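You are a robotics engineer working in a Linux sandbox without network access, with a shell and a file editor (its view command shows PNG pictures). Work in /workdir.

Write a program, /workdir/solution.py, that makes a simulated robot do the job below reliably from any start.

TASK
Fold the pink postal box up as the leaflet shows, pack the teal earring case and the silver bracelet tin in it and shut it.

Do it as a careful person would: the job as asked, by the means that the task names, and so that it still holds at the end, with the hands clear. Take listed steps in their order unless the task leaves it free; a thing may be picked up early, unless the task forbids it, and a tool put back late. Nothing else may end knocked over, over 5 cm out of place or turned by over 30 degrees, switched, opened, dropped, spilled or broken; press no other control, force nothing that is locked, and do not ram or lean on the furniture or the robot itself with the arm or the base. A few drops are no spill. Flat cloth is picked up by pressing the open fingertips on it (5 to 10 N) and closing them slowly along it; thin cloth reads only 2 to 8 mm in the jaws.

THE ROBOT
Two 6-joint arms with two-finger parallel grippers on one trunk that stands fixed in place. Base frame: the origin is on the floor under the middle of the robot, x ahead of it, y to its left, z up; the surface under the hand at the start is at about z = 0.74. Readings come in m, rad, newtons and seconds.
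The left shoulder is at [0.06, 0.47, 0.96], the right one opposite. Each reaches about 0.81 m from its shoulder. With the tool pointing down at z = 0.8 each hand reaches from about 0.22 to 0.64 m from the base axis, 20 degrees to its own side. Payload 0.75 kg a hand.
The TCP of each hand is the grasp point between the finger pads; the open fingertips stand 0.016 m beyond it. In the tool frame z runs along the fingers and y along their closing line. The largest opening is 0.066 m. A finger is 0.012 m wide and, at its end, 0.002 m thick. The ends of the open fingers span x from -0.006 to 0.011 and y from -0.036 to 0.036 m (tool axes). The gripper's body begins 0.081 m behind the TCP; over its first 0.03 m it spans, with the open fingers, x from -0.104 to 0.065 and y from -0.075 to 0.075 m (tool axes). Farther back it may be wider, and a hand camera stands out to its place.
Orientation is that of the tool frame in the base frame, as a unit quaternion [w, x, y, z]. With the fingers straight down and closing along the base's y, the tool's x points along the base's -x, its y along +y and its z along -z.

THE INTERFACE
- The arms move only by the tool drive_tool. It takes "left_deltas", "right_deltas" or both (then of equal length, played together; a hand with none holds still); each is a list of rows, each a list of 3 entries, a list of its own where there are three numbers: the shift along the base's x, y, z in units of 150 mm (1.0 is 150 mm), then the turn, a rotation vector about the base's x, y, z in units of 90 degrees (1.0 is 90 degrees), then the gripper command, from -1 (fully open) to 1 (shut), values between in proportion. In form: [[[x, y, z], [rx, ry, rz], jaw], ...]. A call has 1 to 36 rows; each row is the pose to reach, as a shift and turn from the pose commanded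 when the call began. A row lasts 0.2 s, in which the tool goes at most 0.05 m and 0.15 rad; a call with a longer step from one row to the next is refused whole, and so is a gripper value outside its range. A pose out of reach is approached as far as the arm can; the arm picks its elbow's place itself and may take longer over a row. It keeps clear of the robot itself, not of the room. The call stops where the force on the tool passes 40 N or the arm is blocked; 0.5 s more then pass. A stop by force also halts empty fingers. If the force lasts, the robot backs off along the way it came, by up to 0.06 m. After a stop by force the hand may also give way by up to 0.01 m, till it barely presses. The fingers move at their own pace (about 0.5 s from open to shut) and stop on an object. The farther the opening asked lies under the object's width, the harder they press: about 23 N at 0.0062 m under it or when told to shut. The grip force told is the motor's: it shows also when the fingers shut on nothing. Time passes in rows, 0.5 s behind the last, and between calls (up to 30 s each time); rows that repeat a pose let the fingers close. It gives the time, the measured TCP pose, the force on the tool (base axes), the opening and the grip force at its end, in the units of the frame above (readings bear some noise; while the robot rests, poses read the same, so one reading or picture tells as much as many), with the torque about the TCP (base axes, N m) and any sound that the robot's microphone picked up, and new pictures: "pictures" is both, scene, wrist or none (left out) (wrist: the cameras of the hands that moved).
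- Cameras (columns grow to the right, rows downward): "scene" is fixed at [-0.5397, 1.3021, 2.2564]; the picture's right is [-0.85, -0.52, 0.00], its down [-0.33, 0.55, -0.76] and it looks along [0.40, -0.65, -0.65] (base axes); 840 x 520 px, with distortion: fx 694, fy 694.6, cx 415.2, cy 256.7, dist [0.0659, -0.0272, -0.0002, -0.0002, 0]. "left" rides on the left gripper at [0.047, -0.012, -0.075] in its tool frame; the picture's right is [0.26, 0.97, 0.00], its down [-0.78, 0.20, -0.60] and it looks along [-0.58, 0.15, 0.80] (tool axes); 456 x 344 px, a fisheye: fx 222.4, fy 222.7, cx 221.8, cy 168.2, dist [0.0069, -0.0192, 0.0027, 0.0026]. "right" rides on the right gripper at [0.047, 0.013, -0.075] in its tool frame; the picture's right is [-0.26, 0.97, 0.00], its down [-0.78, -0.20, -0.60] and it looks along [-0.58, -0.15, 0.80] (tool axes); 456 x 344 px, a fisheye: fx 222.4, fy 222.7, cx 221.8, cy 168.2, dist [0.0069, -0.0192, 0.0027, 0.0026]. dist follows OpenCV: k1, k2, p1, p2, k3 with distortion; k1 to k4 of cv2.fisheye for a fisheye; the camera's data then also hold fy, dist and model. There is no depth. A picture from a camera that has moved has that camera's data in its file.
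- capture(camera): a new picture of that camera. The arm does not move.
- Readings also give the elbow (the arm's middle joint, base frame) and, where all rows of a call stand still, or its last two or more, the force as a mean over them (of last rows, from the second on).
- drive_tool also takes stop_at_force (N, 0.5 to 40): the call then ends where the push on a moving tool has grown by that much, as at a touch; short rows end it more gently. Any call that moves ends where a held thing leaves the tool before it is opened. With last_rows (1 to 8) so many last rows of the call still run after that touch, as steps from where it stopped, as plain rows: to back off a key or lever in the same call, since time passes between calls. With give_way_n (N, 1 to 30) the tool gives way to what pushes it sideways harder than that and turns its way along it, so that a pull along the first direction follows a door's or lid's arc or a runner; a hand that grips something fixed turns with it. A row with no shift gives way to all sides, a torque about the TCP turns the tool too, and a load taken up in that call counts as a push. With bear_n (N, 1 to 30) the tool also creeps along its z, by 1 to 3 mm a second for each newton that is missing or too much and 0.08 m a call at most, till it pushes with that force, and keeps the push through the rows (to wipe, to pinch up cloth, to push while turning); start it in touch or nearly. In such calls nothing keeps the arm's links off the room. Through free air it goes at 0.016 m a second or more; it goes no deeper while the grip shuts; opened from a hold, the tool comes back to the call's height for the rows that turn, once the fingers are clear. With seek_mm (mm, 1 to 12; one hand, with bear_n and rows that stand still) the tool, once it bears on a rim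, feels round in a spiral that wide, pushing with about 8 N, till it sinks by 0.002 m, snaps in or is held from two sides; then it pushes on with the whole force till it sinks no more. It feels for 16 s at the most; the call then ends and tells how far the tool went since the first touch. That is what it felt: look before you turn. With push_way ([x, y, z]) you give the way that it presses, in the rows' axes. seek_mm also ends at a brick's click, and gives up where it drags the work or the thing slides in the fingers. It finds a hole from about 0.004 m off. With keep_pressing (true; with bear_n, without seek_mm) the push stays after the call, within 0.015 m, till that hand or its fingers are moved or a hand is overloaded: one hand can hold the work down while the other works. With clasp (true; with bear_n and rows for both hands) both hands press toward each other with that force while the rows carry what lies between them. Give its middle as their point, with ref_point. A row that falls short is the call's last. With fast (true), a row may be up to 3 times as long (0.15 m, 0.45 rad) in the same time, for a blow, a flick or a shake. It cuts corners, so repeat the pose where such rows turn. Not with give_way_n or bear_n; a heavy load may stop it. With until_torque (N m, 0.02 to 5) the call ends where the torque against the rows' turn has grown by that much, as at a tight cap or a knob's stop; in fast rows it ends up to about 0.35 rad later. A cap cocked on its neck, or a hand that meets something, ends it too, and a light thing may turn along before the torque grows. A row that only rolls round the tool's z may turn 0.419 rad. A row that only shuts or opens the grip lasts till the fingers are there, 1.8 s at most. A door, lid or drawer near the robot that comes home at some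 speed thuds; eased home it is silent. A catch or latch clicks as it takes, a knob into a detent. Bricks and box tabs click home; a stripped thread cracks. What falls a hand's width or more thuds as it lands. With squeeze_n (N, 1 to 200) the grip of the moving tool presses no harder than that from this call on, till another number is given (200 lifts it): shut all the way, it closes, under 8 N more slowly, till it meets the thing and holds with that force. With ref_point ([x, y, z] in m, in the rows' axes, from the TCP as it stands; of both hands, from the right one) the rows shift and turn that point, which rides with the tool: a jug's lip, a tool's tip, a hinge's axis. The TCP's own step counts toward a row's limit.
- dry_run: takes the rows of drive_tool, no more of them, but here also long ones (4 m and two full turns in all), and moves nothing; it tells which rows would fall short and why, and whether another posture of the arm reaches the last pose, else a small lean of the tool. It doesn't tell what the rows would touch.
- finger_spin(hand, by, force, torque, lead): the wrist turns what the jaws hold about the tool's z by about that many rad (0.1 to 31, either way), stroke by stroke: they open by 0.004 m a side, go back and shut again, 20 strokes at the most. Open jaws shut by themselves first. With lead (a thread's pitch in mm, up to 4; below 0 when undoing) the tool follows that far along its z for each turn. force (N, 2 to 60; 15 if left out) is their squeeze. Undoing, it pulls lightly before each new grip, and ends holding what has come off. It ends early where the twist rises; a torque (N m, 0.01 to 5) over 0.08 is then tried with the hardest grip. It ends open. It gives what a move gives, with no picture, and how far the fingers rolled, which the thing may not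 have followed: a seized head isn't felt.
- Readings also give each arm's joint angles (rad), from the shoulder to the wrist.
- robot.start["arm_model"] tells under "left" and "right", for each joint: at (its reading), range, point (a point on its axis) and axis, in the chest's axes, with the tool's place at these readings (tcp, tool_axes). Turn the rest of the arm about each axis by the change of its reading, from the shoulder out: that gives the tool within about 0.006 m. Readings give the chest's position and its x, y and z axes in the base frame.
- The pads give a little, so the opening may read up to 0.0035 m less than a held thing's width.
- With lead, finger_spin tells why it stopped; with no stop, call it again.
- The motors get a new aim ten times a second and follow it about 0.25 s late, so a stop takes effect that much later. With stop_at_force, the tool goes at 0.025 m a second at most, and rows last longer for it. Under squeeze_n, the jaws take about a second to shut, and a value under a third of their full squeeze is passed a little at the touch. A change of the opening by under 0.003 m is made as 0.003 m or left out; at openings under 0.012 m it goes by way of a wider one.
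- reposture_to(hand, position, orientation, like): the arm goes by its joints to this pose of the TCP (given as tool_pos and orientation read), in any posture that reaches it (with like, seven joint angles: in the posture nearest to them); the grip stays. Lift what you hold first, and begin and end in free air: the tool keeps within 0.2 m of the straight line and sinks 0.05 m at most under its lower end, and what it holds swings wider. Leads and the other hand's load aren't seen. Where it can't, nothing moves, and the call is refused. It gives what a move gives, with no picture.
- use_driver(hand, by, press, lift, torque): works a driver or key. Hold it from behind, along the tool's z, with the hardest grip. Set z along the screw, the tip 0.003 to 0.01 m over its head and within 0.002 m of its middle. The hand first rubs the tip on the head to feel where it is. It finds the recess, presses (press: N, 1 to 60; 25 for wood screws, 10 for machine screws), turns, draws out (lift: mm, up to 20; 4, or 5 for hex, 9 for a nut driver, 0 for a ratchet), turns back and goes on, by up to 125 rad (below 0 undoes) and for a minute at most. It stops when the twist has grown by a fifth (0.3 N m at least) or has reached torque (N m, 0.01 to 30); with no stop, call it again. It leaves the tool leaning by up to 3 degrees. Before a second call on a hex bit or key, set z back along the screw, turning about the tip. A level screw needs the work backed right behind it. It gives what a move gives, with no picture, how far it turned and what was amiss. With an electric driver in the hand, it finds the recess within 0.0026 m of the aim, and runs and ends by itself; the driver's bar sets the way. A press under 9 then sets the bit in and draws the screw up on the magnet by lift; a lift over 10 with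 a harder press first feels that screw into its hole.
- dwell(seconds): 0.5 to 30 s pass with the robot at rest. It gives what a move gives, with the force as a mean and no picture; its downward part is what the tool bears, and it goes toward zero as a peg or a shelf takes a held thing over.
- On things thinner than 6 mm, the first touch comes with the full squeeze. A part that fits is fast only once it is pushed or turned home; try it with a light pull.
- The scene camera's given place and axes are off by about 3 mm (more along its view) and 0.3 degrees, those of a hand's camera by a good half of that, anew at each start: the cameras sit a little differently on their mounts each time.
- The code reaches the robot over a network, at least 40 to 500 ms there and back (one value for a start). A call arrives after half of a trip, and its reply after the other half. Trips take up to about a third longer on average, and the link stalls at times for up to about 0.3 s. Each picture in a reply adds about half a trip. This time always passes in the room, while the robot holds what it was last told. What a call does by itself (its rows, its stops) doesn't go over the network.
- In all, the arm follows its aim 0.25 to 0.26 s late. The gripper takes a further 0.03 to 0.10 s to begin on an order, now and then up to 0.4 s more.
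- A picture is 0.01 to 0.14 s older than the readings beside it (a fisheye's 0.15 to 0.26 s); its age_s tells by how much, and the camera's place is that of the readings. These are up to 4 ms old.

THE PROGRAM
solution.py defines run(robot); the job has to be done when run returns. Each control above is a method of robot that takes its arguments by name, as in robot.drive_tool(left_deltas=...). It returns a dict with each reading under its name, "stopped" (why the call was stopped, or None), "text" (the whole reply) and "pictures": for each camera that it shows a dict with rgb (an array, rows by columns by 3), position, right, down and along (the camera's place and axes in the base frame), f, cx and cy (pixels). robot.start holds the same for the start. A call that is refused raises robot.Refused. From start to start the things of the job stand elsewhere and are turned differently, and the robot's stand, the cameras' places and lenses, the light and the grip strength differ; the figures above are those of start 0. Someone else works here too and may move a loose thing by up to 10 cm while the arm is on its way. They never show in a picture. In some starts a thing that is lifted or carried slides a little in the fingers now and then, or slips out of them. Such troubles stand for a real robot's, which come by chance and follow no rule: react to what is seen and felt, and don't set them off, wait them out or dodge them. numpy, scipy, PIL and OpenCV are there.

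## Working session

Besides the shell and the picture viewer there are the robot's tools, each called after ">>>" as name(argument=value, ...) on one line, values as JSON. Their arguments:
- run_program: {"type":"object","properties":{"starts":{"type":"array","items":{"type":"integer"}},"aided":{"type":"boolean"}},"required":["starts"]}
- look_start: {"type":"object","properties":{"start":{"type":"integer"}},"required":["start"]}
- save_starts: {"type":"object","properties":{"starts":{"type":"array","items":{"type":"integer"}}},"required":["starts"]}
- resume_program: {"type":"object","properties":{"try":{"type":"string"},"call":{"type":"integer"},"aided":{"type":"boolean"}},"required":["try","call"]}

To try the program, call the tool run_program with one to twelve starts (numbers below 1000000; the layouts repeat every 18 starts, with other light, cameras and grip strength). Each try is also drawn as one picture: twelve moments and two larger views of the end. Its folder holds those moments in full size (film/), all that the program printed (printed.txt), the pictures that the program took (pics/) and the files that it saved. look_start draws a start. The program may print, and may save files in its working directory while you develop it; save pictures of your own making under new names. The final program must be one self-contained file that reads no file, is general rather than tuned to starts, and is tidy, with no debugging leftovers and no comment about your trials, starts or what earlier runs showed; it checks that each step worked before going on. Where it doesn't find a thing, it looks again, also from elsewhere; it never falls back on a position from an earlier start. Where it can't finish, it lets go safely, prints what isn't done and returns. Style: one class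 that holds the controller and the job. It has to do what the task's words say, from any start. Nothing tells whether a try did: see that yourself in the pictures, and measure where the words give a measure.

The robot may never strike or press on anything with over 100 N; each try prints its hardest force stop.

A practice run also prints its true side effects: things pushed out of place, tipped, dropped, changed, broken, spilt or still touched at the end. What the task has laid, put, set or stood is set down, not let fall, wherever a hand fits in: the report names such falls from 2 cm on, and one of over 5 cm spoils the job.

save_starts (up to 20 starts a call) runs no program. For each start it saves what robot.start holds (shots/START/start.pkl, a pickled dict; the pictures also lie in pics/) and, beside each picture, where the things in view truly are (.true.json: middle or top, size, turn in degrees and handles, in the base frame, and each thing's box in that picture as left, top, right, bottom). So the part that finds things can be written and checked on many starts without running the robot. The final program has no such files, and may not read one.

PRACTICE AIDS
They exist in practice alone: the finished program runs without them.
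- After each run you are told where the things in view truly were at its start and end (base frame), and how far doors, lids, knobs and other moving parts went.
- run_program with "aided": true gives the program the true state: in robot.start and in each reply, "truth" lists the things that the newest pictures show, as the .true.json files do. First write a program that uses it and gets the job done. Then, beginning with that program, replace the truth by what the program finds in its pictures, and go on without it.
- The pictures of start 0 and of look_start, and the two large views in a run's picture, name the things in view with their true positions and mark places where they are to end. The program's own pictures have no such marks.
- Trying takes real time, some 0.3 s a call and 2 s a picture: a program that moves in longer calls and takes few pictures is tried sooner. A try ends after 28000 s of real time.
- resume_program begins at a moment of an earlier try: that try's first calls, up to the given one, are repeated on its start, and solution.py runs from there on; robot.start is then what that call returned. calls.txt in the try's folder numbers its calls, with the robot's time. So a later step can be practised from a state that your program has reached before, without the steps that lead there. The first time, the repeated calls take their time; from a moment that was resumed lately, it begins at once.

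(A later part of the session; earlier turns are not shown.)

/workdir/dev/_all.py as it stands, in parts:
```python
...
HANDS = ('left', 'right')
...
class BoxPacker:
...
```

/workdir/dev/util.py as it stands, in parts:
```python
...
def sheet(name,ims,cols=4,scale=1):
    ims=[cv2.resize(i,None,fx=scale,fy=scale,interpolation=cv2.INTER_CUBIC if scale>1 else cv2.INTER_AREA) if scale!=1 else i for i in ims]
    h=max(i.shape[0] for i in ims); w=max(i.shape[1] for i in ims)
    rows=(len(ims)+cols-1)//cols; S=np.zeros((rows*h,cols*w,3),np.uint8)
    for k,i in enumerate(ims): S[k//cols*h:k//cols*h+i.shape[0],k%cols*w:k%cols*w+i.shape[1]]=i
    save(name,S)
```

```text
truly, at the start (base frame, m): pink postal box middle [0.387, 0.05, 0.741], turned 160.0 degrees; teal earring case middle [0.391, -0.354, 0.757], turned 170.0 degrees; pink postal box inside top [0.387, 0.048, 0.743], turned 160.0 degrees; silver bracelet tin middle [0.366, -0.441, 0.757], turned 164.0 degrees; pink postal box back wall middle [0.356, -0.035, 0.741], turned to -0.0 degrees (shut 90.0, open 0.0); grey order pad middle [0.378, -0.398, 0.744], turned 164.0 degrees; pink postal box right side middle [0.279, 0.09, 0.741], turned to -0.0 degrees (shut 90.0, open 0.0); pink postal box right back ear middle [0.248, 0.008, 0.741], turned to 0.0 degrees (shut 90.0, open 0.0); pink postal box front wall middle [0.419, 0.135, 0.741], turned to -0.0 degrees (shut 90.0, open 0.0); pink postal box left side middle [0.496, 0.01, 0.741], turned to -0.0 degrees (shut 90.0, open 0.0); pink postal box lid flap middle [0.298, -0.191, 0.741], turned to -0.0 degrees (shut 90.0, open 0.0); pink postal box lid middle [0.326, -0.115, 0.741], turned to -0.0 degrees (shut 90.0, open 0.0); pink postal box right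 front ear middle [0.309, 0.172, 0.741], turned to -0.0 degrees (shut 90.0, open 0.0); pink postal box left back ear middle [0.465, -0.072, 0.741], turned to 0.0 degrees (shut 90.0, open 0.0); pink postal box wall top middle [0.43, 0.165, 0.741], turned to -0.0 degrees (shut 90.0, open 0.0); pink postal box left lid wing middle [0.421, -0.154, 0.741], turned to 0.0 degrees (shut 90.0, open 0.0)
truly, at the end (base frame, m): pink postal box middle [0.387, 0.05, 0.741], turned 160.0 degrees; teal earring case middle [0.391, -0.354, 0.757], turned 170.0 degrees; pink postal box inside top [0.387, 0.048, 0.743], turned 160.0 degrees; silver bracelet tin middle [0.366, -0.441, 0.757], turned 164.0 degrees; grey order pad middle [0.378, -0.398, 0.744], turned 164.0 degrees; pink postal box lid flap middle [0.298, -0.191, 0.741], turned to -0.0 degrees (shut 90.0, open 0.0); pink postal box right front ear middle [0.309, 0.172, 0.741], turned to -0.0 degrees (shut 90.0, open 0.0); pink postal box inner wall middle [0.441, 0.195, 0.741], turned to -0.0 degrees (shut 90.0, open 0.0); pink postal box wall top middle [0.43, 0.165, 0.741], turned to -0.0 degrees (shut 90.0, open 0.0); pink postal box left lid wing middle [0.421, -0.154, 0.741], turned to 0.0 degrees (shut 90.0, open 0.0)
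truly, parts that move: pink postal box back wall turns from 90 (shut) to 0 (open) degrees: -0 at the start, -0 to -0 on the way, -0 at the end; pink postal box right side turns from 90 (shut) to 0 (open) degrees: -0 at the start, -0 to -0 on the way, -0 at the end; pink postal box right back ear turns from 90 (shut) to 0 (open) degrees: 0 at the start, 0 to 0 on the way, 0 at the end; pink postal box front wall turns from 90 (shut) to 0 (open) degrees: -0 at the start, -0 to -0 on the way, -0 at the end; pink postal box left side turns from 90 (shut) to 0 (open) degrees: -0 at the start, -0 to -0 on the way, -0 at the end; pink postal box lid flap turns from 90 (shut) to 0 (open) degrees: -0 at the start, -0 to -0 on the way, -0 at the end; pink postal box lid turns from 90 (shut) to 0 (open) degrees: -0 at the start, -0 to -0 on the way, -0 at the end; pink postal box right front ear turns from 90 (shut) to 0 (open) degrees: -0 at the start, -0 to -0 on the way, -0 at the end

start 4: the program ran to its end; ended at 13 s after 6 calls; force stops 0; side effects: none; picture: runs/053_start4/film.png
truly, at the start (base frame, m): pink postal box middle [0.321, 0.15, 0.741], turned -161.0 degrees; teal earring case middle [0.659, -0.179, 0.757], turned 65.0 degrees; pink postal box inside top [0.322, 0.148, 0.743], turned -161.0 degrees; silver bracelet tin middle [0.583, -0.132, 0.757], turned 59.0 degrees; pink postal box back wall middle [0.351, 0.064, 0.741], turned to -0.0 degrees (shut 90.0, open 0.0); pink postal box front wall middle [0.292, 0.235, 0.741], turned to -0.0 degrees (shut 90.0, open 0.0); pink postal box left side middle [0.431, 0.188, 0.741], turned to -0.0 degrees (shut 90.0, open 0.0); pink postal box right side middle [0.212, 0.112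, 0.741], turned to -0.0 degrees (shut 90.0, open 0.0); pink postal box wall top middle [0.281, 0.266, 0.741], turned to -0.0 degrees (shut 90.0, open 0.0); pink postal box left back ear middle [0.459, 0.105, 0.741], turned to 0.0 degrees (shut 90.0, open 0.0); pink postal box right back ear middle [0.241, 0.029, 0.741], turned to 0.0 degrees (shut 90.0, open 0.0); pink postal box left front ear middle [0.402, 0.27, 0.741], turned to -0.0 degrees (shut 90.0, open 0.0); pink postal box right front ear middle [0.184, 0.195, 0.741], turned to -0.0 degrees (shut 90.0, open 0.0); pink postal box lid middle [0.379, -0.017, 0.741], turned to -0.0 degrees (shut 90.0, open 0.0); pink postal box inner wall middle [0.271, 0.296, 0.741], turned to -0.0 degrees (shut 90.0, open 0.0); pink postal box left lid wing middle [0.477, 0.014, 0.741], turned to 0.0 degrees (shut 90.0, open 0.0)
truly, at the end (base frame, m): pink postal box middle [0.321, 0.15, 0.741], turned -161.0 degrees; teal earring case middle [0.659, -0.179, 0.757], turned 65.0 degrees; pink postal box inside top [0.322, 0.148, 0.743], turned -161.0 degrees; silver bracelet tin middle [0.583, -0.132, 0.757], turned 59.0 degrees; pink postal box inner wall middle [0.271, 0.296, 0.741], turned to -0.0 degrees (shut 90.0, open 0.0); pink postal box wall top middle [0.281, 0.266, 0.741], turned to -0.0 degrees (shut 90.0, open 0.0); pink postal box left front ear middle [0.402, 0.27, 0.741], turned to -0.0 degrees (shut 90.0, open 0.0); pink postal box front wall middle [0.292, 0.235, 0.741], turned to -0.0 degrees (shut 90.0, open 0.0); leaflet middle [0.592, 0.387, 0.873], turned -34.0 degrees; pink postal box right front ear middle [0.184, 0.195, 0.741], turned to -0.0 degrees (shut 90.0, open 0.0); pink postal box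 left side middle [0.431, 0.188, 0.741], turned to -0.0 degrees (shut 90.0, open 0.0)
truly, parts that move: pink postal box back wall turns from 90 (shut) to 0 (open) degrees: -0 at the start, -0 to -0 on the way, -0 at the end; pink postal box front wall turns from 90 (shut) to 0 (open) degrees: -0 at the start, -0 to -0 on the way, -0 at the end; pink postal box left side turns from 90 (shut) to 0 (open) degrees: -0 at the start, -0 to -0 on the way, -0 at the end; pink postal box right side turns from 90 (shut) to 0 (open) degrees: -0 at the start, -0 to -0 on the way, -0 at the end; pink postal box wall top turns from 90 (shut) to 0 (open) degrees: -0 at the start, -0 to -0 on the way, -0 at the end; pink postal box left back ear turns from 90 (shut) to 0 (open) degrees: 0 at the start, 0 to 0 on the way, 0 at the end; pink postal box right back ear turns from 90 (shut) to 0 (open) degrees: 0 at the start, 0 to 0 on the way, 0 at the end; pink postal box left front ear turns from 90 (shut) to 0 (open) degrees: -0 at the start, -0 to -0 on the way, -0 at the end

start 5: the program ran to its end; ended at 15 s after 6 calls; force stops 0; side effects: none; picture: runs/053_start5/film.png
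truly, at the start (base frame, m): pink postal box middle [0.413, 0.028, 0.741], turned 175.0 degrees; teal earring case middle [0.457, -0.371, 0.757], turned 115.0 degrees; pink postal box inside top [0.413, 0.026, 0.743], turned 175.0 degrees; silver bracelet tin middle [0.371, -0.4, 0.757], turned 109.0 degrees; pink postal box lid flap middle [0.39, -0.228, 0.741], turned to -0.0 degrees (shut 90.0, open 0.0); grey order pad middle [0.414, -0.385, 0.744], turned 109.0 degrees; pink postal box right side middle [0.298, 0.038, 0.741], turned to -0.0 degrees (shut 90.0, open 0.0); pink postal box right lid wing middle [0.294, -0.141, 0.741], turned to 0.0 degrees (shut 90.0, open 0.0); pink postal box lid middle [0.397, -0.148, 0.741], turned to -0.0 degrees (shut 90.0, open 0.0); pink postal box right front ear middle [0.306, 0.126, 0.741], turned to -0.0 degrees (shut 90.0, open 0.0); pink postal box right back ear middle [0.29, -0.049, 0.741], turned to 0.0 degrees (shut 90.0, open 0.0); pink postal box front wall middle [0.421, 0.118, 0.741], turned to -0.0 degrees (shut 90.0, open 0.0); pink postal box back wall middle [0.405, -0.062, 0.741], turned to -0.0 degrees (shut 90.0, open 0.0); pink postal box left lid wing middle [0.499, -0.16, 0.741], turned to 0.0 degrees (shut 90.0, open 0.0); pink postal box wall top middle [0.424, 0.151, 0.741], turned to -0.0 degrees (shut 90.0, open 0.0); pink postal box inner wall middle [0.427, 0.182, 0.741], turned to -0.0 degrees (shut 90.0, open 0.0)
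truly, at the end (base frame, m): pink postal box middle [0.413, 0.028, 0.741], turned 175.0 degrees; teal earring case middle [0.457, -0.371, 0.757], turned 115.0 degrees; pink postal box inside top [0.413, 0.026, 0.743], turned 175.0 degrees; silver bracelet tin middle [0.371, -0.4, 0.757], turned 109.0 degrees; grey order pad middle [0.414, -0.385, 0.744], turned 109.0 degrees; pink postal box lid flap middle [0.39, -0.228, 0.741], turned to -0.0 degrees (shut 90.0, open 0.0); pink postal box inner wall middle [0.427, 0.182, 0.741], turned to -0.0 degrees (shut 90.0, open 0.0); pink postal box right lid wing middle [0.294, -0.141, 0.741], turned to 0.0 degrees (shut 90.0, open 0.0); pink postal box lid middle [0.397, -0.148, 0.741], turned to -0.0 degrees (shut 90.0, open 0.0)
truly, parts that move: pink postal box lid flap turns from 90 (shut) to 0 (open) degrees: -0 at the start, -0 to -0 on the way, -0 at the end; pink postal box right side turns from 90 (shut) to 0 (open) degrees: -0 at the start, -0 to -0 on the way, -0 at the end; pink postal box right lid wing turns from 90 (shut) to 0 (open) degrees: 0 at the start, 0 to 0 on the way, 0 at the end; pink postal box lid turns from 90 (shut) to 0 (open) degrees: -0 at the start, -0 to -0 on the way, -0 at the end; pink postal box right front ear turns from 90 (shut) to 0 (open) degrees: -0 at the start, -0 to -0 on the way, -0 at the end; pink postal box right back ear turns from 90 (shut) to 0 (open) degrees: 0 at the start, 0 to 0 on the way, 0 at the end; pink postal box front wall turns from 90 (shut) to 0 (open) degrees: -0 at the start, -0 to -0 on the way, -0 at the end; pink postal box back wall turns from 90 (shut) to 0 (open) degrees: -0 at the start, -0 to -0 on the way, -0 at the end

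start 6: the program ran to its end; ended at 14 s after 6 calls; force stops 0; side effects: none; picture: runs/053_start6/film.png
truly, at the start (base frame, m): pink postal box middle [0.3, 0.159, 0.741], turned -137.0 degrees; teal earring case middle [0.567, -0.157, 0.757], turned -50.0 degrees; pink postal box inside top [0.301, 0.157, 0.743], turned -137.0 degrees; silver bracelet tin middle [0.642, -0.107, 0.757], turned -56.0 degrees; pink postal box left side middle [0.384, 0.238, 0.741], turned to -0.0 degrees (shut 90.0, open 0.0); pink postal box left front ear middle [0.324, 0.302, 0.741], turned to -0.0 degrees (shut 90.0, open 0.0); pink postal box left back ear middle [0.444, 0.174, 0.741], turned to 0.0 degrees (shut 90.0, open 0.0); pink postal box front wall middle [0.238, 0.225, 0.741], turned to -0.0 degrees (shut 90.0, open 0.0); pink postal box wall top middle [0.215, 0.248, 0.741], turned to -0.0 degrees (shut 90.0, open 0.0); pink postal box back wall middle [0.362, 0.093, 0.741], turned to -0.0 degrees (shut 90.0, open 0.0); pink postal box inner wall middle [0.193, 0.271, 0.741], turned to -0.0 degrees (shut 90.0, open 0.0); pink postal box left lid wing middle [0.498, 0.099, 0.741], turned to 0.0 degrees (shut 90.0, open 0.0); pink postal box right side middle [0.216, 0.079, 0.741], turned to -0.0 degrees (shut 90.0, open 0.0); pink postal box right front ear middle [0.156, 0.143, 0.741], turned to -0.0 degrees (shut 90.0, open 0.0); pink postal box lid middle [0.421, 0.031, 0.741], turned to -0.0 degrees (shut 90.0, open 0.0); pink postal box right back ear middle [0.276, 0.016, 0.741], turned to 0.0 degrees (shut 90.0, open 0.0)
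truly, at the end (base frame, m): pink postal box middle [0.3, 0.159, 0.741], turned -137.0 degrees; teal earring case middle [0.567, -0.157, 0.757], turned -50.0 degrees; pink postal box inside top [0.301, 0.157, 0.743], turned -137.0 degrees; silver bracelet tin middle [0.642, -0.107, 0.757], turned -56.0 degrees; pink postal box left front ear middle [0.324, 0.302, 0.741], turned to -0.0 degrees (shut 90.0, open 0.0); pink postal box inner wall middle [0.193, 0.271, 0.741], turned to -0.0 degrees (shut 90.0, open 0.0); pink postal box wall top middle [0.215, 0.248, 0.741], turned to -0.0 degrees (shut 90.0, open 0.0); pink postal box left side middle [0.384, 0.238, 0.741], turned to -0.0 degrees (shut 90.0, open 0.0); pink postal box front wall middle [0.238, 0.225, 0.741], turned to -0.0 degrees (shut 90.0, open 0.0); pink postal box left back ear middle [0.444, 0.174, 0.741], turned to 0.0 degrees (shut 90.0, open 0.0)
truly, parts that move: pink postal box left side turns from 90 (shut) to 0 (open) degrees: -0 at the start, -0 to -0 on the way, -0 at the end; pink postal box left front ear turns from 90 (shut) to 0 (open) degrees: -0 at the start, -0 to -0 on the way, -0 at the end; pink postal box left back ear turns from 90 (shut) to 0 (open) degrees: 0 at the start, 0 to 0 on the way, 0 at the end; pink postal box front wall turns from 90 (shut) to 0 (open) degrees: -0 at the start, -0 to -0 on the way, -0 at the end; pink postal box wall top turns from 90 (shut) to 0 (open) degrees: -0 at the start, -0 to -0 on the way, -0 at the end; pink postal box back wall turns from 90 (shut) to 0 (open) degrees: -0 at the start, -0 to -0 on the way, -0 at the end; pink postal box inner wall turns from 90 (shut) to 0 (open) degrees: -0 at the start, -0 to -0 on the way,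 -0 at the end; pink postal box left lid wing turns from 90 (shut) to 0 (open) degrees: 0 at the start, 0 to 0 on the way, 0 at the end

start 7: the program ran to its end; ended at 15 s after 6 calls; force stops 0; side effects: none; picture: runs/053_start7/film.png
truly, at the start (base frame, m): pink postal box middle [0.384, 0.035, 0.741], turned 152.0 degrees; teal earring case middle [0.444, -0.356, 0.757], turned 113.0 degrees; pink postal box inside top [0.383, 0.034, 0.743], turned 152.0 degrees; silver bracelet tin middle [0.358, -0.382, 0.757], turned 107.0 degrees; pink postal box back wall middle [0.341, -0.045, 0.741], turned to -0.0 degrees (shut 90.0, open 0.0); pink postal box right back ear middle [0.241, 0.012, 0.741], turned to 0.0 degrees (shut 90.0, open 0.0); pink postal box right lid wing middle [0.209, -0.074, 0.741], turned to 0.0 degrees (shut 90.0, open 0.0); pink postal box lid middle [0.301, -0.12, 0.741], turned to -0.0 degrees (shut 90.0, open 0.0); pink postal box right side middle [0.282, 0.09, 0.741], turned to -0.0 degrees (shut 90.0, open 0.0); pink postal box lid flap middle [0.263, -0.192, 0.741], turned to -0.0 degrees (shut 90.0, open 0.0); pink postal box left back ear middle [0.444, -0.097, 0.741], turned to 0.0 degrees (shut 90.0, open 0.0); pink postal box left lid wing middle [0.39, -0.171, 0.741], turned to 0.0 degrees (shut 90.0, open 0.0); pink postal box right front ear middle [0.323, 0.167, 0.741], turned to -0.0 degrees (shut 90.0, open 0.0); pink postal box left side middle [0.486, -0.02, 0.741], turned to -0.0 degrees (shut 90.0, open 0.0); pink postal box front wall middle [0.427, 0.115, 0.741], turned to -0.0 degrees (shut 90.0, open 0.0); pink postal box wall top middle [0.442, 0.144, 0.741], turned to -0.0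 degrees (shut 90.0, open 0.0)
truly, at the end (base frame, m): pink postal box middle [0.384, 0.035, 0.741], turned 152.0 degrees; teal earring case middle [0.444, -0.356, 0.757], turned 113.0 degrees; pink postal box inside top [0.383, 0.034, 0.743], turned 152.0 degrees; silver bracelet tin middle [0.358, -0.382, 0.757], turned 107.0 degrees; grey order pad middle [0.401, -0.369, 0.744], turned 107.0 degrees; pink postal box lid flap middle [0.263, -0.192, 0.741], turned to -0.0 degrees (shut 90.0, open 0.0); pink postal box right front ear middle [0.323, 0.167, 0.741], turned to -0.0 degrees (shut 90.0, open 0.0); pink postal box left lid wing middle [0.39, -0.171, 0.741], turned to 0.0 degrees (shut 90.0, open 0.0)
truly, parts that move: pink postal box back wall turns from 90 (shut) to 0 (open) degrees: -0 at the start, -0 to -0 on the way, -0 at the end; pink postal box right back ear turns from 90 (shut) to 0 (open) degrees: 0 at the start, 0 to 0 on the way, 0 at the end; pink postal box right lid wing turns from 90 (shut) to 0 (open) degrees: 0 at the start, 0 to 0 on the way, 0 at the end; pink postal box lid turns from 90 (shut) to 0 (open) degrees: -0 at the start, -0 to -0 on the way, -0 at the end; pink postal box right side turns from 90 (shut) to 0 (open) degrees: -0 at the start, -0 to -0 on the way, -0 at the end; pink postal box lid flap turns from 90 (shut) to 0 (open) degrees: -0 at the start, -0 to -0 on the way, -0 at the end; pink postal box left back ear turns from 90 (shut) to 0 (open) degrees: 0 at the start, 0 to 0 on the way, 0 at the end; pink postal box left lid wing turns from 90 (shut) to 0 (open) degrees: 0 at the start, 0 to 0 on the way, 0 at the end

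start 8: the program ran to its end; ended at 16 s after 6 calls; force stops 0; side effects: none; picture: runs/053_start8/film.png
truly, at the start (base frame, m): pink postal box middle [0.449, 0.04, 0.741], turned -170.0 degrees; teal earring case middle [0.365, -0.303, 0.757], turned -132.0 degrees; pink postal box inside top [0.45, 0.038, 0.743], turned -170.0 degrees; silver bracelet tin middle [0.426, -0.37, 0.757], turned -138.0 degrees; pink postal box right side middle [0.335, 0.02, 0.741], turned to -0.0 degrees (shut 90.0, open 0.0); pink postal box right front ear middle [0.321, 0.106, 0.741], turned to -0.0 degrees (shut 90.0, open 0.0); pink postal box front wall middle [0.434, 0.129, 0.741], turned to -0.0 degrees (shut 90.0, open 0.0); pink postal box right back ear middle [0.35, -0.066, 0.741], turned to 0.0 degrees (shut 90.0, open 0.0); pink postal box wall top middle [0.428, 0.161, 0.741], turned to -0.0 degrees (shut 90.0, open 0.0); pink postal box back wall middle [0.465, -0.05, 0.741], turned to -0.0 degrees (shut 90.0, open 0.0); pink postal box inner wall middle [0.423, 0.192, 0.741], turned to -0.0 degrees (shut 90.0, open 0.0); pink postal box right lid wing middle [0.378, -0.154, 0.741], turned to 0.0 degrees (shut 90.0, open 0.0); pink postal box left side middle [0.563, 0.059, 0.741], turned to -0.0 degrees (shut 90.0, open 0.0); pink postal box left front ear middle [0.548, 0.145, 0.741], turned to -0.0 degrees (shut 90.0, open 0.0); pink postal box lid middle [0.479, -0.134, 0.741], turned to -0.0 degrees (shut 90.0, open 0.0); grey order pad middle [0.395, -0.337, 0.744], turned -138.0 degrees
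truly, at the end (base frame, m): pink postal box middle [0.449, 0.04, 0.741], turned -170.0 degrees; teal earring case middle [0.365, -0.303, 0.757], turned -132.0 degrees; pink postal box inside top [0.45, 0.038, 0.743], turned -170.0 degrees; silver bracelet tin middle [0.426, -0.37, 0.757], turned -138.0 degrees; grey order pad middle [0.395, -0.337, 0.744], turned -138.0 degrees; pink postal box inner wall middle [0.423, 0.192, 0.741], turned to -0.0 degrees (shut 90.0, open 0.0); pink postal box right lid wing middle [0.378, -0.154, 0.741], turned to 0.0 degrees (shut 90.0, open 0.0); pink postal box lid flap middle [0.493, -0.214, 0.741], turned to -0.0 degrees (shut 90.0, open 0.0); pink postal box wall top middle [0.428, 0.161, 0.741], turned to -0.0 degrees (shut 90.0, open 0.0)
truly, parts that move: pink postal box right side turns from 90 (shut) to 0 (open) degrees: -0 at the start, -0 to -0 on the way, -0 at the end; pink postal box right front ear turns from 90 (shut) to 0 (open) degrees: -0 at the start, -0 to -0 on the way, -0 at the end; pink postal box front wall turns from 90 (shut) to 0 (open) degrees: -0 at the start, -0 to -0 on the way, -0 at the end; pink postal box right back ear turns from 90 (shut) to 0 (open) degrees: 0 at the start, 0 to 0 on the way, 0 at the end; pink postal box wall top turns from 90 (shut) to 0 (open) degrees: -0 at the start, -0 to -0 on the way, -0 at the end; pink postal box back wall turns from 90 (shut) to 0 (open) degrees: -0 at the start, -0 to -0 on the way, -0 at the end; pink postal box inner wall turns from 90 (shut) to 0 (open) degrees: -0 at the start, -0 to -0 on the way, -0 at the end; pink postal box right lid wing turns from 90 (shut) to 0 (open) degrees: 0 at the start, 0 to 0 on the way, 0 at the end

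start 9: the program ran to its end; ended at 16 s after 6 calls; force stops 0; side effects: none; picture: runs/053_start9/film.png
truly, at the start (base frame, m): pink postal box middle [0.408, 0.032, 0.741], turned 143.0 degrees; teal earring case middle [0.507, -0.364, 0.757], turned 69.0 degrees; pink postal box inside top [0.407, 0.031, 0.743], turned 143.0 degrees; silver bracelet tin middle [0.427, -0.322, 0.757], turned 63.0 degrees; pink postal box right back ear middle [0.263, 0.03, 0.741], turned to 0.0 degrees (shut 90.0, open 0.0); grey order pad middle [0.467, -0.343, 0.744], turned 63.0 degrees; pink postal box back wall middle [0.354, -0.041, 0.741], turned to -0.0 degrees (shut 90.0, open 0.0); pink postal box right lid wing middle [0.219, -0.051, 0.741], turned to 0.0 degrees (shut 90.0, open 0.0); pink postal box right side middle [0.315, 0.101, 0.741], turned to -0.0 degrees (shut 90.0, open 0.0); pink postal box lid middle [0.303, -0.11, 0.741], turned to -0.0 degrees (shut 90.0, open 0.0); pink postal box lid flap middle [0.255, -0.174, 0.741], turned to -0.0 degrees (shut 90.0, open 0.0); pink postal box right front ear middle [0.367, 0.171, 0.741], turned to -0.0 degrees (shut 90.0, open 0.0); pink postal box left back ear middle [0.448, -0.107, 0.741], turned to 0.0 degrees (shut 90.0, open 0.0); pink postal box left lid wing middle [0.384, -0.173, 0.741], turned to 0.0 degrees (shut 90.0, open 0.0); pink postal box front wall middle [0.462, 0.105, 0.741], turned to -0.0 degrees (shut 90.0, open 0.0); pink postal box left side middle [0.501, -0.037, 0.741], turned to -0.0 degrees (shut 90.0, open 0.0)
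truly, at the end (base frame, m): pink postal box middle [0.408, 0.032, 0.741], turned 143.0 degrees; teal earring case middle [0.507, -0.364, 0.757], turned 69.0 degrees; pink postal box inside top [0.407, 0.031, 0.743], turned 143.0 degrees; silver bracelet tin middle [0.427, -0.322, 0.757], turned 63.0 degrees; grey order pad middle [0.467, -0.343, 0.744], turned 63.0 degrees; pink postal box lid flap middle [0.255, -0.174, 0.741], turned to -0.0 degrees (shut 90.0, open 0.0); pink postal box right front ear middle [0.367, 0.171, 0.741], turned to -0.0 degrees (shut 90.0, open 0.0); pink postal box left lid wing middle [0.384, -0.173, 0.741], turned to 0.0 degrees (shut 90.0, open 0.0)
truly, parts that move: pink postal box right back ear turns from 90 (shut) to 0 (open) degrees: 0 at the start, 0 to 0 on the way, 0 at the end; pink postal box back wall turns from 90 (shut) to 0 (open) degrees: -0 at the start, -0 to -0 on the way, -0 at the end; pink postal box right lid wing turns from 90 (shut) to 0 (open) degrees: 0 at the start, 0 to 0 on the way, 0 at the end; pink postal box right side turns from 90 (shut) to 0 (open) degrees: -0 at the start, -0 to -0 on the way, -0 at the end; pink postal box lid turns from 90 (shut) to 0 (open) degrees: -0 at the start, -0 to -0 on the way, -0 at the end; pink postal box lid flap turns from 90 (shut) to 0 (open) degrees: -0 at the start, -0 to -0 on the way, -0 at the end; pink postal box right front ear turns from 90 (shut) to 0 (open) degrees: -0 at the start, -0 to -0 on the way, -0 at the end; pink postal box left back ear turns from 90 (shut) to 0 (open) degrees: 0 at the start, 0 to 0 on the way, 0 at the end

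start 10: the program ran to its end; ended at 15 s after 6 calls; force stops 0; side effects: none; picture: runs/053_start10/film.png
truly, at the start (base frame, m): pink postal box middle [0.374, 0.208, 0.741], turned -169.0 degrees; teal earring case middle [0.648, -0.132, 0.757], turned 81.0 degrees; pink postal box inside top [0.374, 0.207, 0.743], turned -169.0 degrees; silver bracelet tin middle [0.562, -0.108, 0.757], turned 75.0 degrees; leaflet middle [0.628, 0.37, 0.873], turned -62.0 degrees; pink postal box left front ear middle [0.47, 0.317, 0.741], turned to -0.0 degrees (shut 90.0, open 0.0); pink postal box lid flap middle [0.424, -0.044, 0.741], turned to -0.0 degrees (shut 90.0, open 0.0); pink postal box wall top middle [0.35, 0.329, 0.741], turned to -0.0 degrees (shut 90.0, open 0.0); pink postal box right lid wing middle [0.308, 0.012, 0.741], turned to 0.0 degrees (shut 90.0, open 0.0); pink postal box front wall middle [0.356, 0.297, 0.741], turned to -0.0 degrees (shut 90.0, open 0.0); pink postal box inner wall middle [0.343, 0.36, 0.741], turned to -0.0 degrees (shut 90.0, open 0.0); pink postal box left side middle [0.487, 0.231, 0.741], turned to -0.0 degrees (shut 90.0, open 0.0); pink postal box lid middle [0.408, 0.035, 0.741], turned to -0.0 degrees (shut 90.0, open 0.0); pink postal box right back ear middle [0.278, 0.1, 0.741], turned to 0.0 degrees (shut 90.0, open 0.0); pink postal box back wall middle [0.392, 0.119, 0.741], turned to -0.0 degrees (shut 90.0, open 0.0); pink postal box left back ear middle [0.504, 0.145, 0.741], turned to 0.0 degrees (shut 90.0, open 0.0)
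truly, at the end (base frame, m): pink postal box middle [0.374, 0.208, 0.741], turned -169.0 degrees; teal earring case middle [0.648, -0.132, 0.757], turned 81.0 degrees; pink postal box inside top [0.374, 0.207, 0.743], turned -169.0 degrees; silver bracelet tin middle [0.562, -0.108, 0.757], turned 75.0 degrees; pink postal box inner wall middle [0.343, 0.36, 0.741], turned to -0.0 degrees (shut 90.0, open 0.0); pink postal box wall top middle [0.35, 0.329, 0.741], turned to -0.0 degrees (shut 90.0, open 0.0); pink postal box front wall middle [0.356, 0.297, 0.741], turned to -0.0 degrees (shut 90.0, open 0.0); pink postal box right front ear middle [0.243, 0.271, 0.741], turned to -0.0 degrees (shut 90.0, open 0.0); pink postal box left front ear middle [0.47, 0.317, 0.741], turned to -0.0 degrees (shut 90.0, open 0.0); leaflet middle [0.628, 0.37, 0.873], turned -62.0 degrees; pink postal box right side middle [0.26, 0.185, 0.741], turned to -0.0 degrees (shut 90.0, open 0.0); pink postal box left side middle [0.487, 0.231, 0.741], turned to -0.0 degrees (shut 90.0, open 0.0)
truly, parts that move: pink postal box left front ear turns from 90 (shut) to 0 (open) degrees: -0 at the start, -0 to -0 on the way, -0 at the end; pink postal box lid flap turns from 90 (shut) to 0 (open) degrees: -0 at the start, -0 to -0 on the way, -0 at the end; pink postal box wall top turns from 90 (shut) to 0 (open) degrees: -0 at the start, -0 to -0 on the way, -0 at the end; pink postal box right lid wing turns from 90 (shut) to 0 (open) degrees: 0 at the start, 0 to 0 on the way, 0 at the end; pink postal box front wall turns from 90 (shut) to 0 (open) degrees: -0 at the start, -0 to -0 on the way, -0 at the end; pink postal box inner wall turns from 90 (shut) to 0 (open) degrees: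 -0 at the start, -0 to -0 on the way, -0 at the end; pink postal box left side turns from 90 (shut) to 0 (open) degrees: -0 at the start, -0 to -0 on the way, -0 at the end; pink postal box lid turns from 90 (shut) to 0 (open) degrees: -0 at the start, -0 to -0 on the way, -0 at the end

start 11: the program ran to its end; ended at 16 s after 6 calls; force stops 0; side effects: none; picture: runs/053_start11/film.png
truly, at the start (base frame, m): pink postal box middle [0.357, 0.196, 0.741], turned -153.0 degrees; teal earring case middle [0.619, -0.093, 0.757], turned -139.0 degrees; pink postal box inside top [0.357, 0.194, 0.743], turned -153.0 degrees; silver bracelet tin middle [0.67, -0.167, 0.757], turned -145.0 degrees; pink postal box front wall middle [0.315, 0.276, 0.741], turned to -0.0 degrees (shut 90.0, open 0.0); pink postal box wall top middle [0.301, 0.305, 0.741], turned to -0.0 degrees (shut 90.0, open 0.0); pink postal box left side middle [0.46, 0.248, 0.741], turned to -0.0 degrees (shut 90.0, open 0.0); pink postal box left front ear middle [0.42, 0.326, 0.741], turned to -0.0 degrees (shut 90.0, open 0.0); pink postal box inner wall middle [0.286, 0.334, 0.741], turned to -0.0 degrees (shut 90.0, open 0.0); pink postal box back wall middle [0.398, 0.115, 0.741], turned to -0.0 degrees (shut 90.0, open 0.0); pink postal box right side middle [0.254, 0.143, 0.741], turned to -0.0 degrees (shut 90.0, open 0.0); pink postal box right front ear middle [0.214, 0.221, 0.741], turned to -0.0 degrees (shut 90.0, open 0.0); pink postal box left back ear middle [0.499, 0.17, 0.741], turned to 0.0 degrees (shut 90.0, open 0.0); pink postal box right back ear middle [0.294, 0.065, 0.741], turned to 0.0 degrees (shut 90.0, open 0.0); pink postal box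 lid middle [0.437, 0.039, 0.741], turned to -0.0 degrees (shut 90.0, open 0.0); pink postal box left lid wing middle [0.53, 0.083, 0.741], turned to 0.0 degrees (shut 90.0, open 0.0)
truly, at the end (base frame, m): pink postal box middle [0.357, 0.196, 0.741], turned -153.0 degrees; teal earring case middle [0.619, -0.093, 0.757], turned -139.0 degrees; pink postal box inside top [0.357, 0.194, 0.743], turned -153.0 degrees; silver bracelet tin middle [0.67, -0.167, 0.757], turned -145.0 degrees; pink postal box inner wall middle [0.286, 0.334, 0.741], turned to -0.0 degrees (shut 90.0, open 0.0); pink postal box wall top middle [0.301, 0.305, 0.741], turned to -0.0 degrees (shut 90.0, open 0.0); pink postal box front wall middle [0.315, 0.276, 0.741], turned to -0.0 degrees (shut 90.0, open 0.0); pink postal box left front ear middle [0.42, 0.326, 0.741], turned to -0.0 degrees (shut 90.0, open 0.0); pink postal box right front ear middle [0.214, 0.221, 0.741], turned to -0.0 degrees (shut 90.0, open 0.0); pink postal box left side middle [0.46, 0.248, 0.741], turned to -0.0 degrees (shut 90.0, open 0.0); leaflet middle [0.65, 0.416, 0.873], turned -32.0 degrees; pink postal box right side middle [0.254, 0.143, 0.741], turned to -0.0 degrees (shut 90.0, open 0.0)
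truly, parts that move: pink postal box front wall turns from 90 (shut) to 0 (open) degrees: -0 at the start, -0 to -0 on the way, -0 at the end; pink postal box wall top turns from 90 (shut) to 0 (open) degrees: -0 at the start, -0 to -0 on the way, -0 at the end; pink postal box left side turns from 90 (shut) to 0 (open) degrees: -0 at the start, -0 to -0 on the way, -0 at the end; pink postal box left front ear turns from 90 (shut) to 0 (open) degrees: -0 at the start, -0 to -0 on the way, -0 at the end; pink postal box inner wall turns from 90 (shut) to 0 (open) degrees: -0 at the start, -0 to -0 on the way, -0 at the end; pink postal box back wall turns from 90 (shut) to 0 (open) degrees: -0 at the start, -0 to -0 on the way, -0 at the end; pink postal box right side turns from 90 (shut) to 0 (open) degrees: -0 at the start, -0 to -0 on the way, -0 at the end; pink postal box right front ear turns from 90 (shut) to 0 (open) degrees: -0 at the start, -0 to -0 on the way, -0 at the end
```

```bash
cd /workdir; cat > dev/s1.py <<'E'
from dev2 import *
import util
class Fake:
    def __init__(s,start): s.start=start
def load(i):
    out,mount,start=pickle.load(open(f'/workdir/runs/053_start{i}/survey.pkl','rb'))
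    s=BoxPacker(Fake(start)); T={}
    for r in [start]+[o['r'] for o in out]:
        for t in r['truth']: T[t['name']]=t
    return s,out,T
if __name__=='__main__':
    ims=[]
    for i in (6,5):
        s,out,T=load(i)
        ims+=[o['r']['pictures'][h]['rgb'] for h in HANDS for o in out]
    util.sheet('viz',ims,cols=4,scale=.9)
    for i in range(12):
        s,out,T=load(i); print(i,T.get('leaflet'),T.get('grey order pad',{}).get('centre'))
E
cd dev; python3 s1.py | cut -c1-170
```

```text
0 None [0.419, -0.344, 0.744]
1 None [0.388, -0.345, 0.744]
2 None [0.353, -0.392, 0.744]
3 None [0.378, -0.398, 0.744]
4 {'name': 'leaflet', 'centre': [0.592, 0.387, 0.873], 'size': [0.42, 0.193, 0.265], 'yaw': -34.0, 'tilt': 0, 'foot_top_z': [0.74, 1.005]} None
5 None [0.414, -0.385, 0.744]
6 None None
7 None [0.401, -0.369, 0.744]
8 None [0.395, -0.337, 0.744]
9 None [0.467, -0.343, 0.744]
10 {'name': 'leaflet', 'centre': [0.628, 0.37, 0.873], 'size': [0.42, 0.193, 0.265], 'yaw': -62.0, 'tilt': 0, 'foot_top_z': [0.74, 1.005]} None
11 {'name': 'leaflet', 'centre': [0.65, 0.416, 0.873], 'size': [0.42, 0.193, 0.265], 'yaw': -32.0, 'tilt': 0, 'foot_top_z': [0.74, 1.005]} None
```

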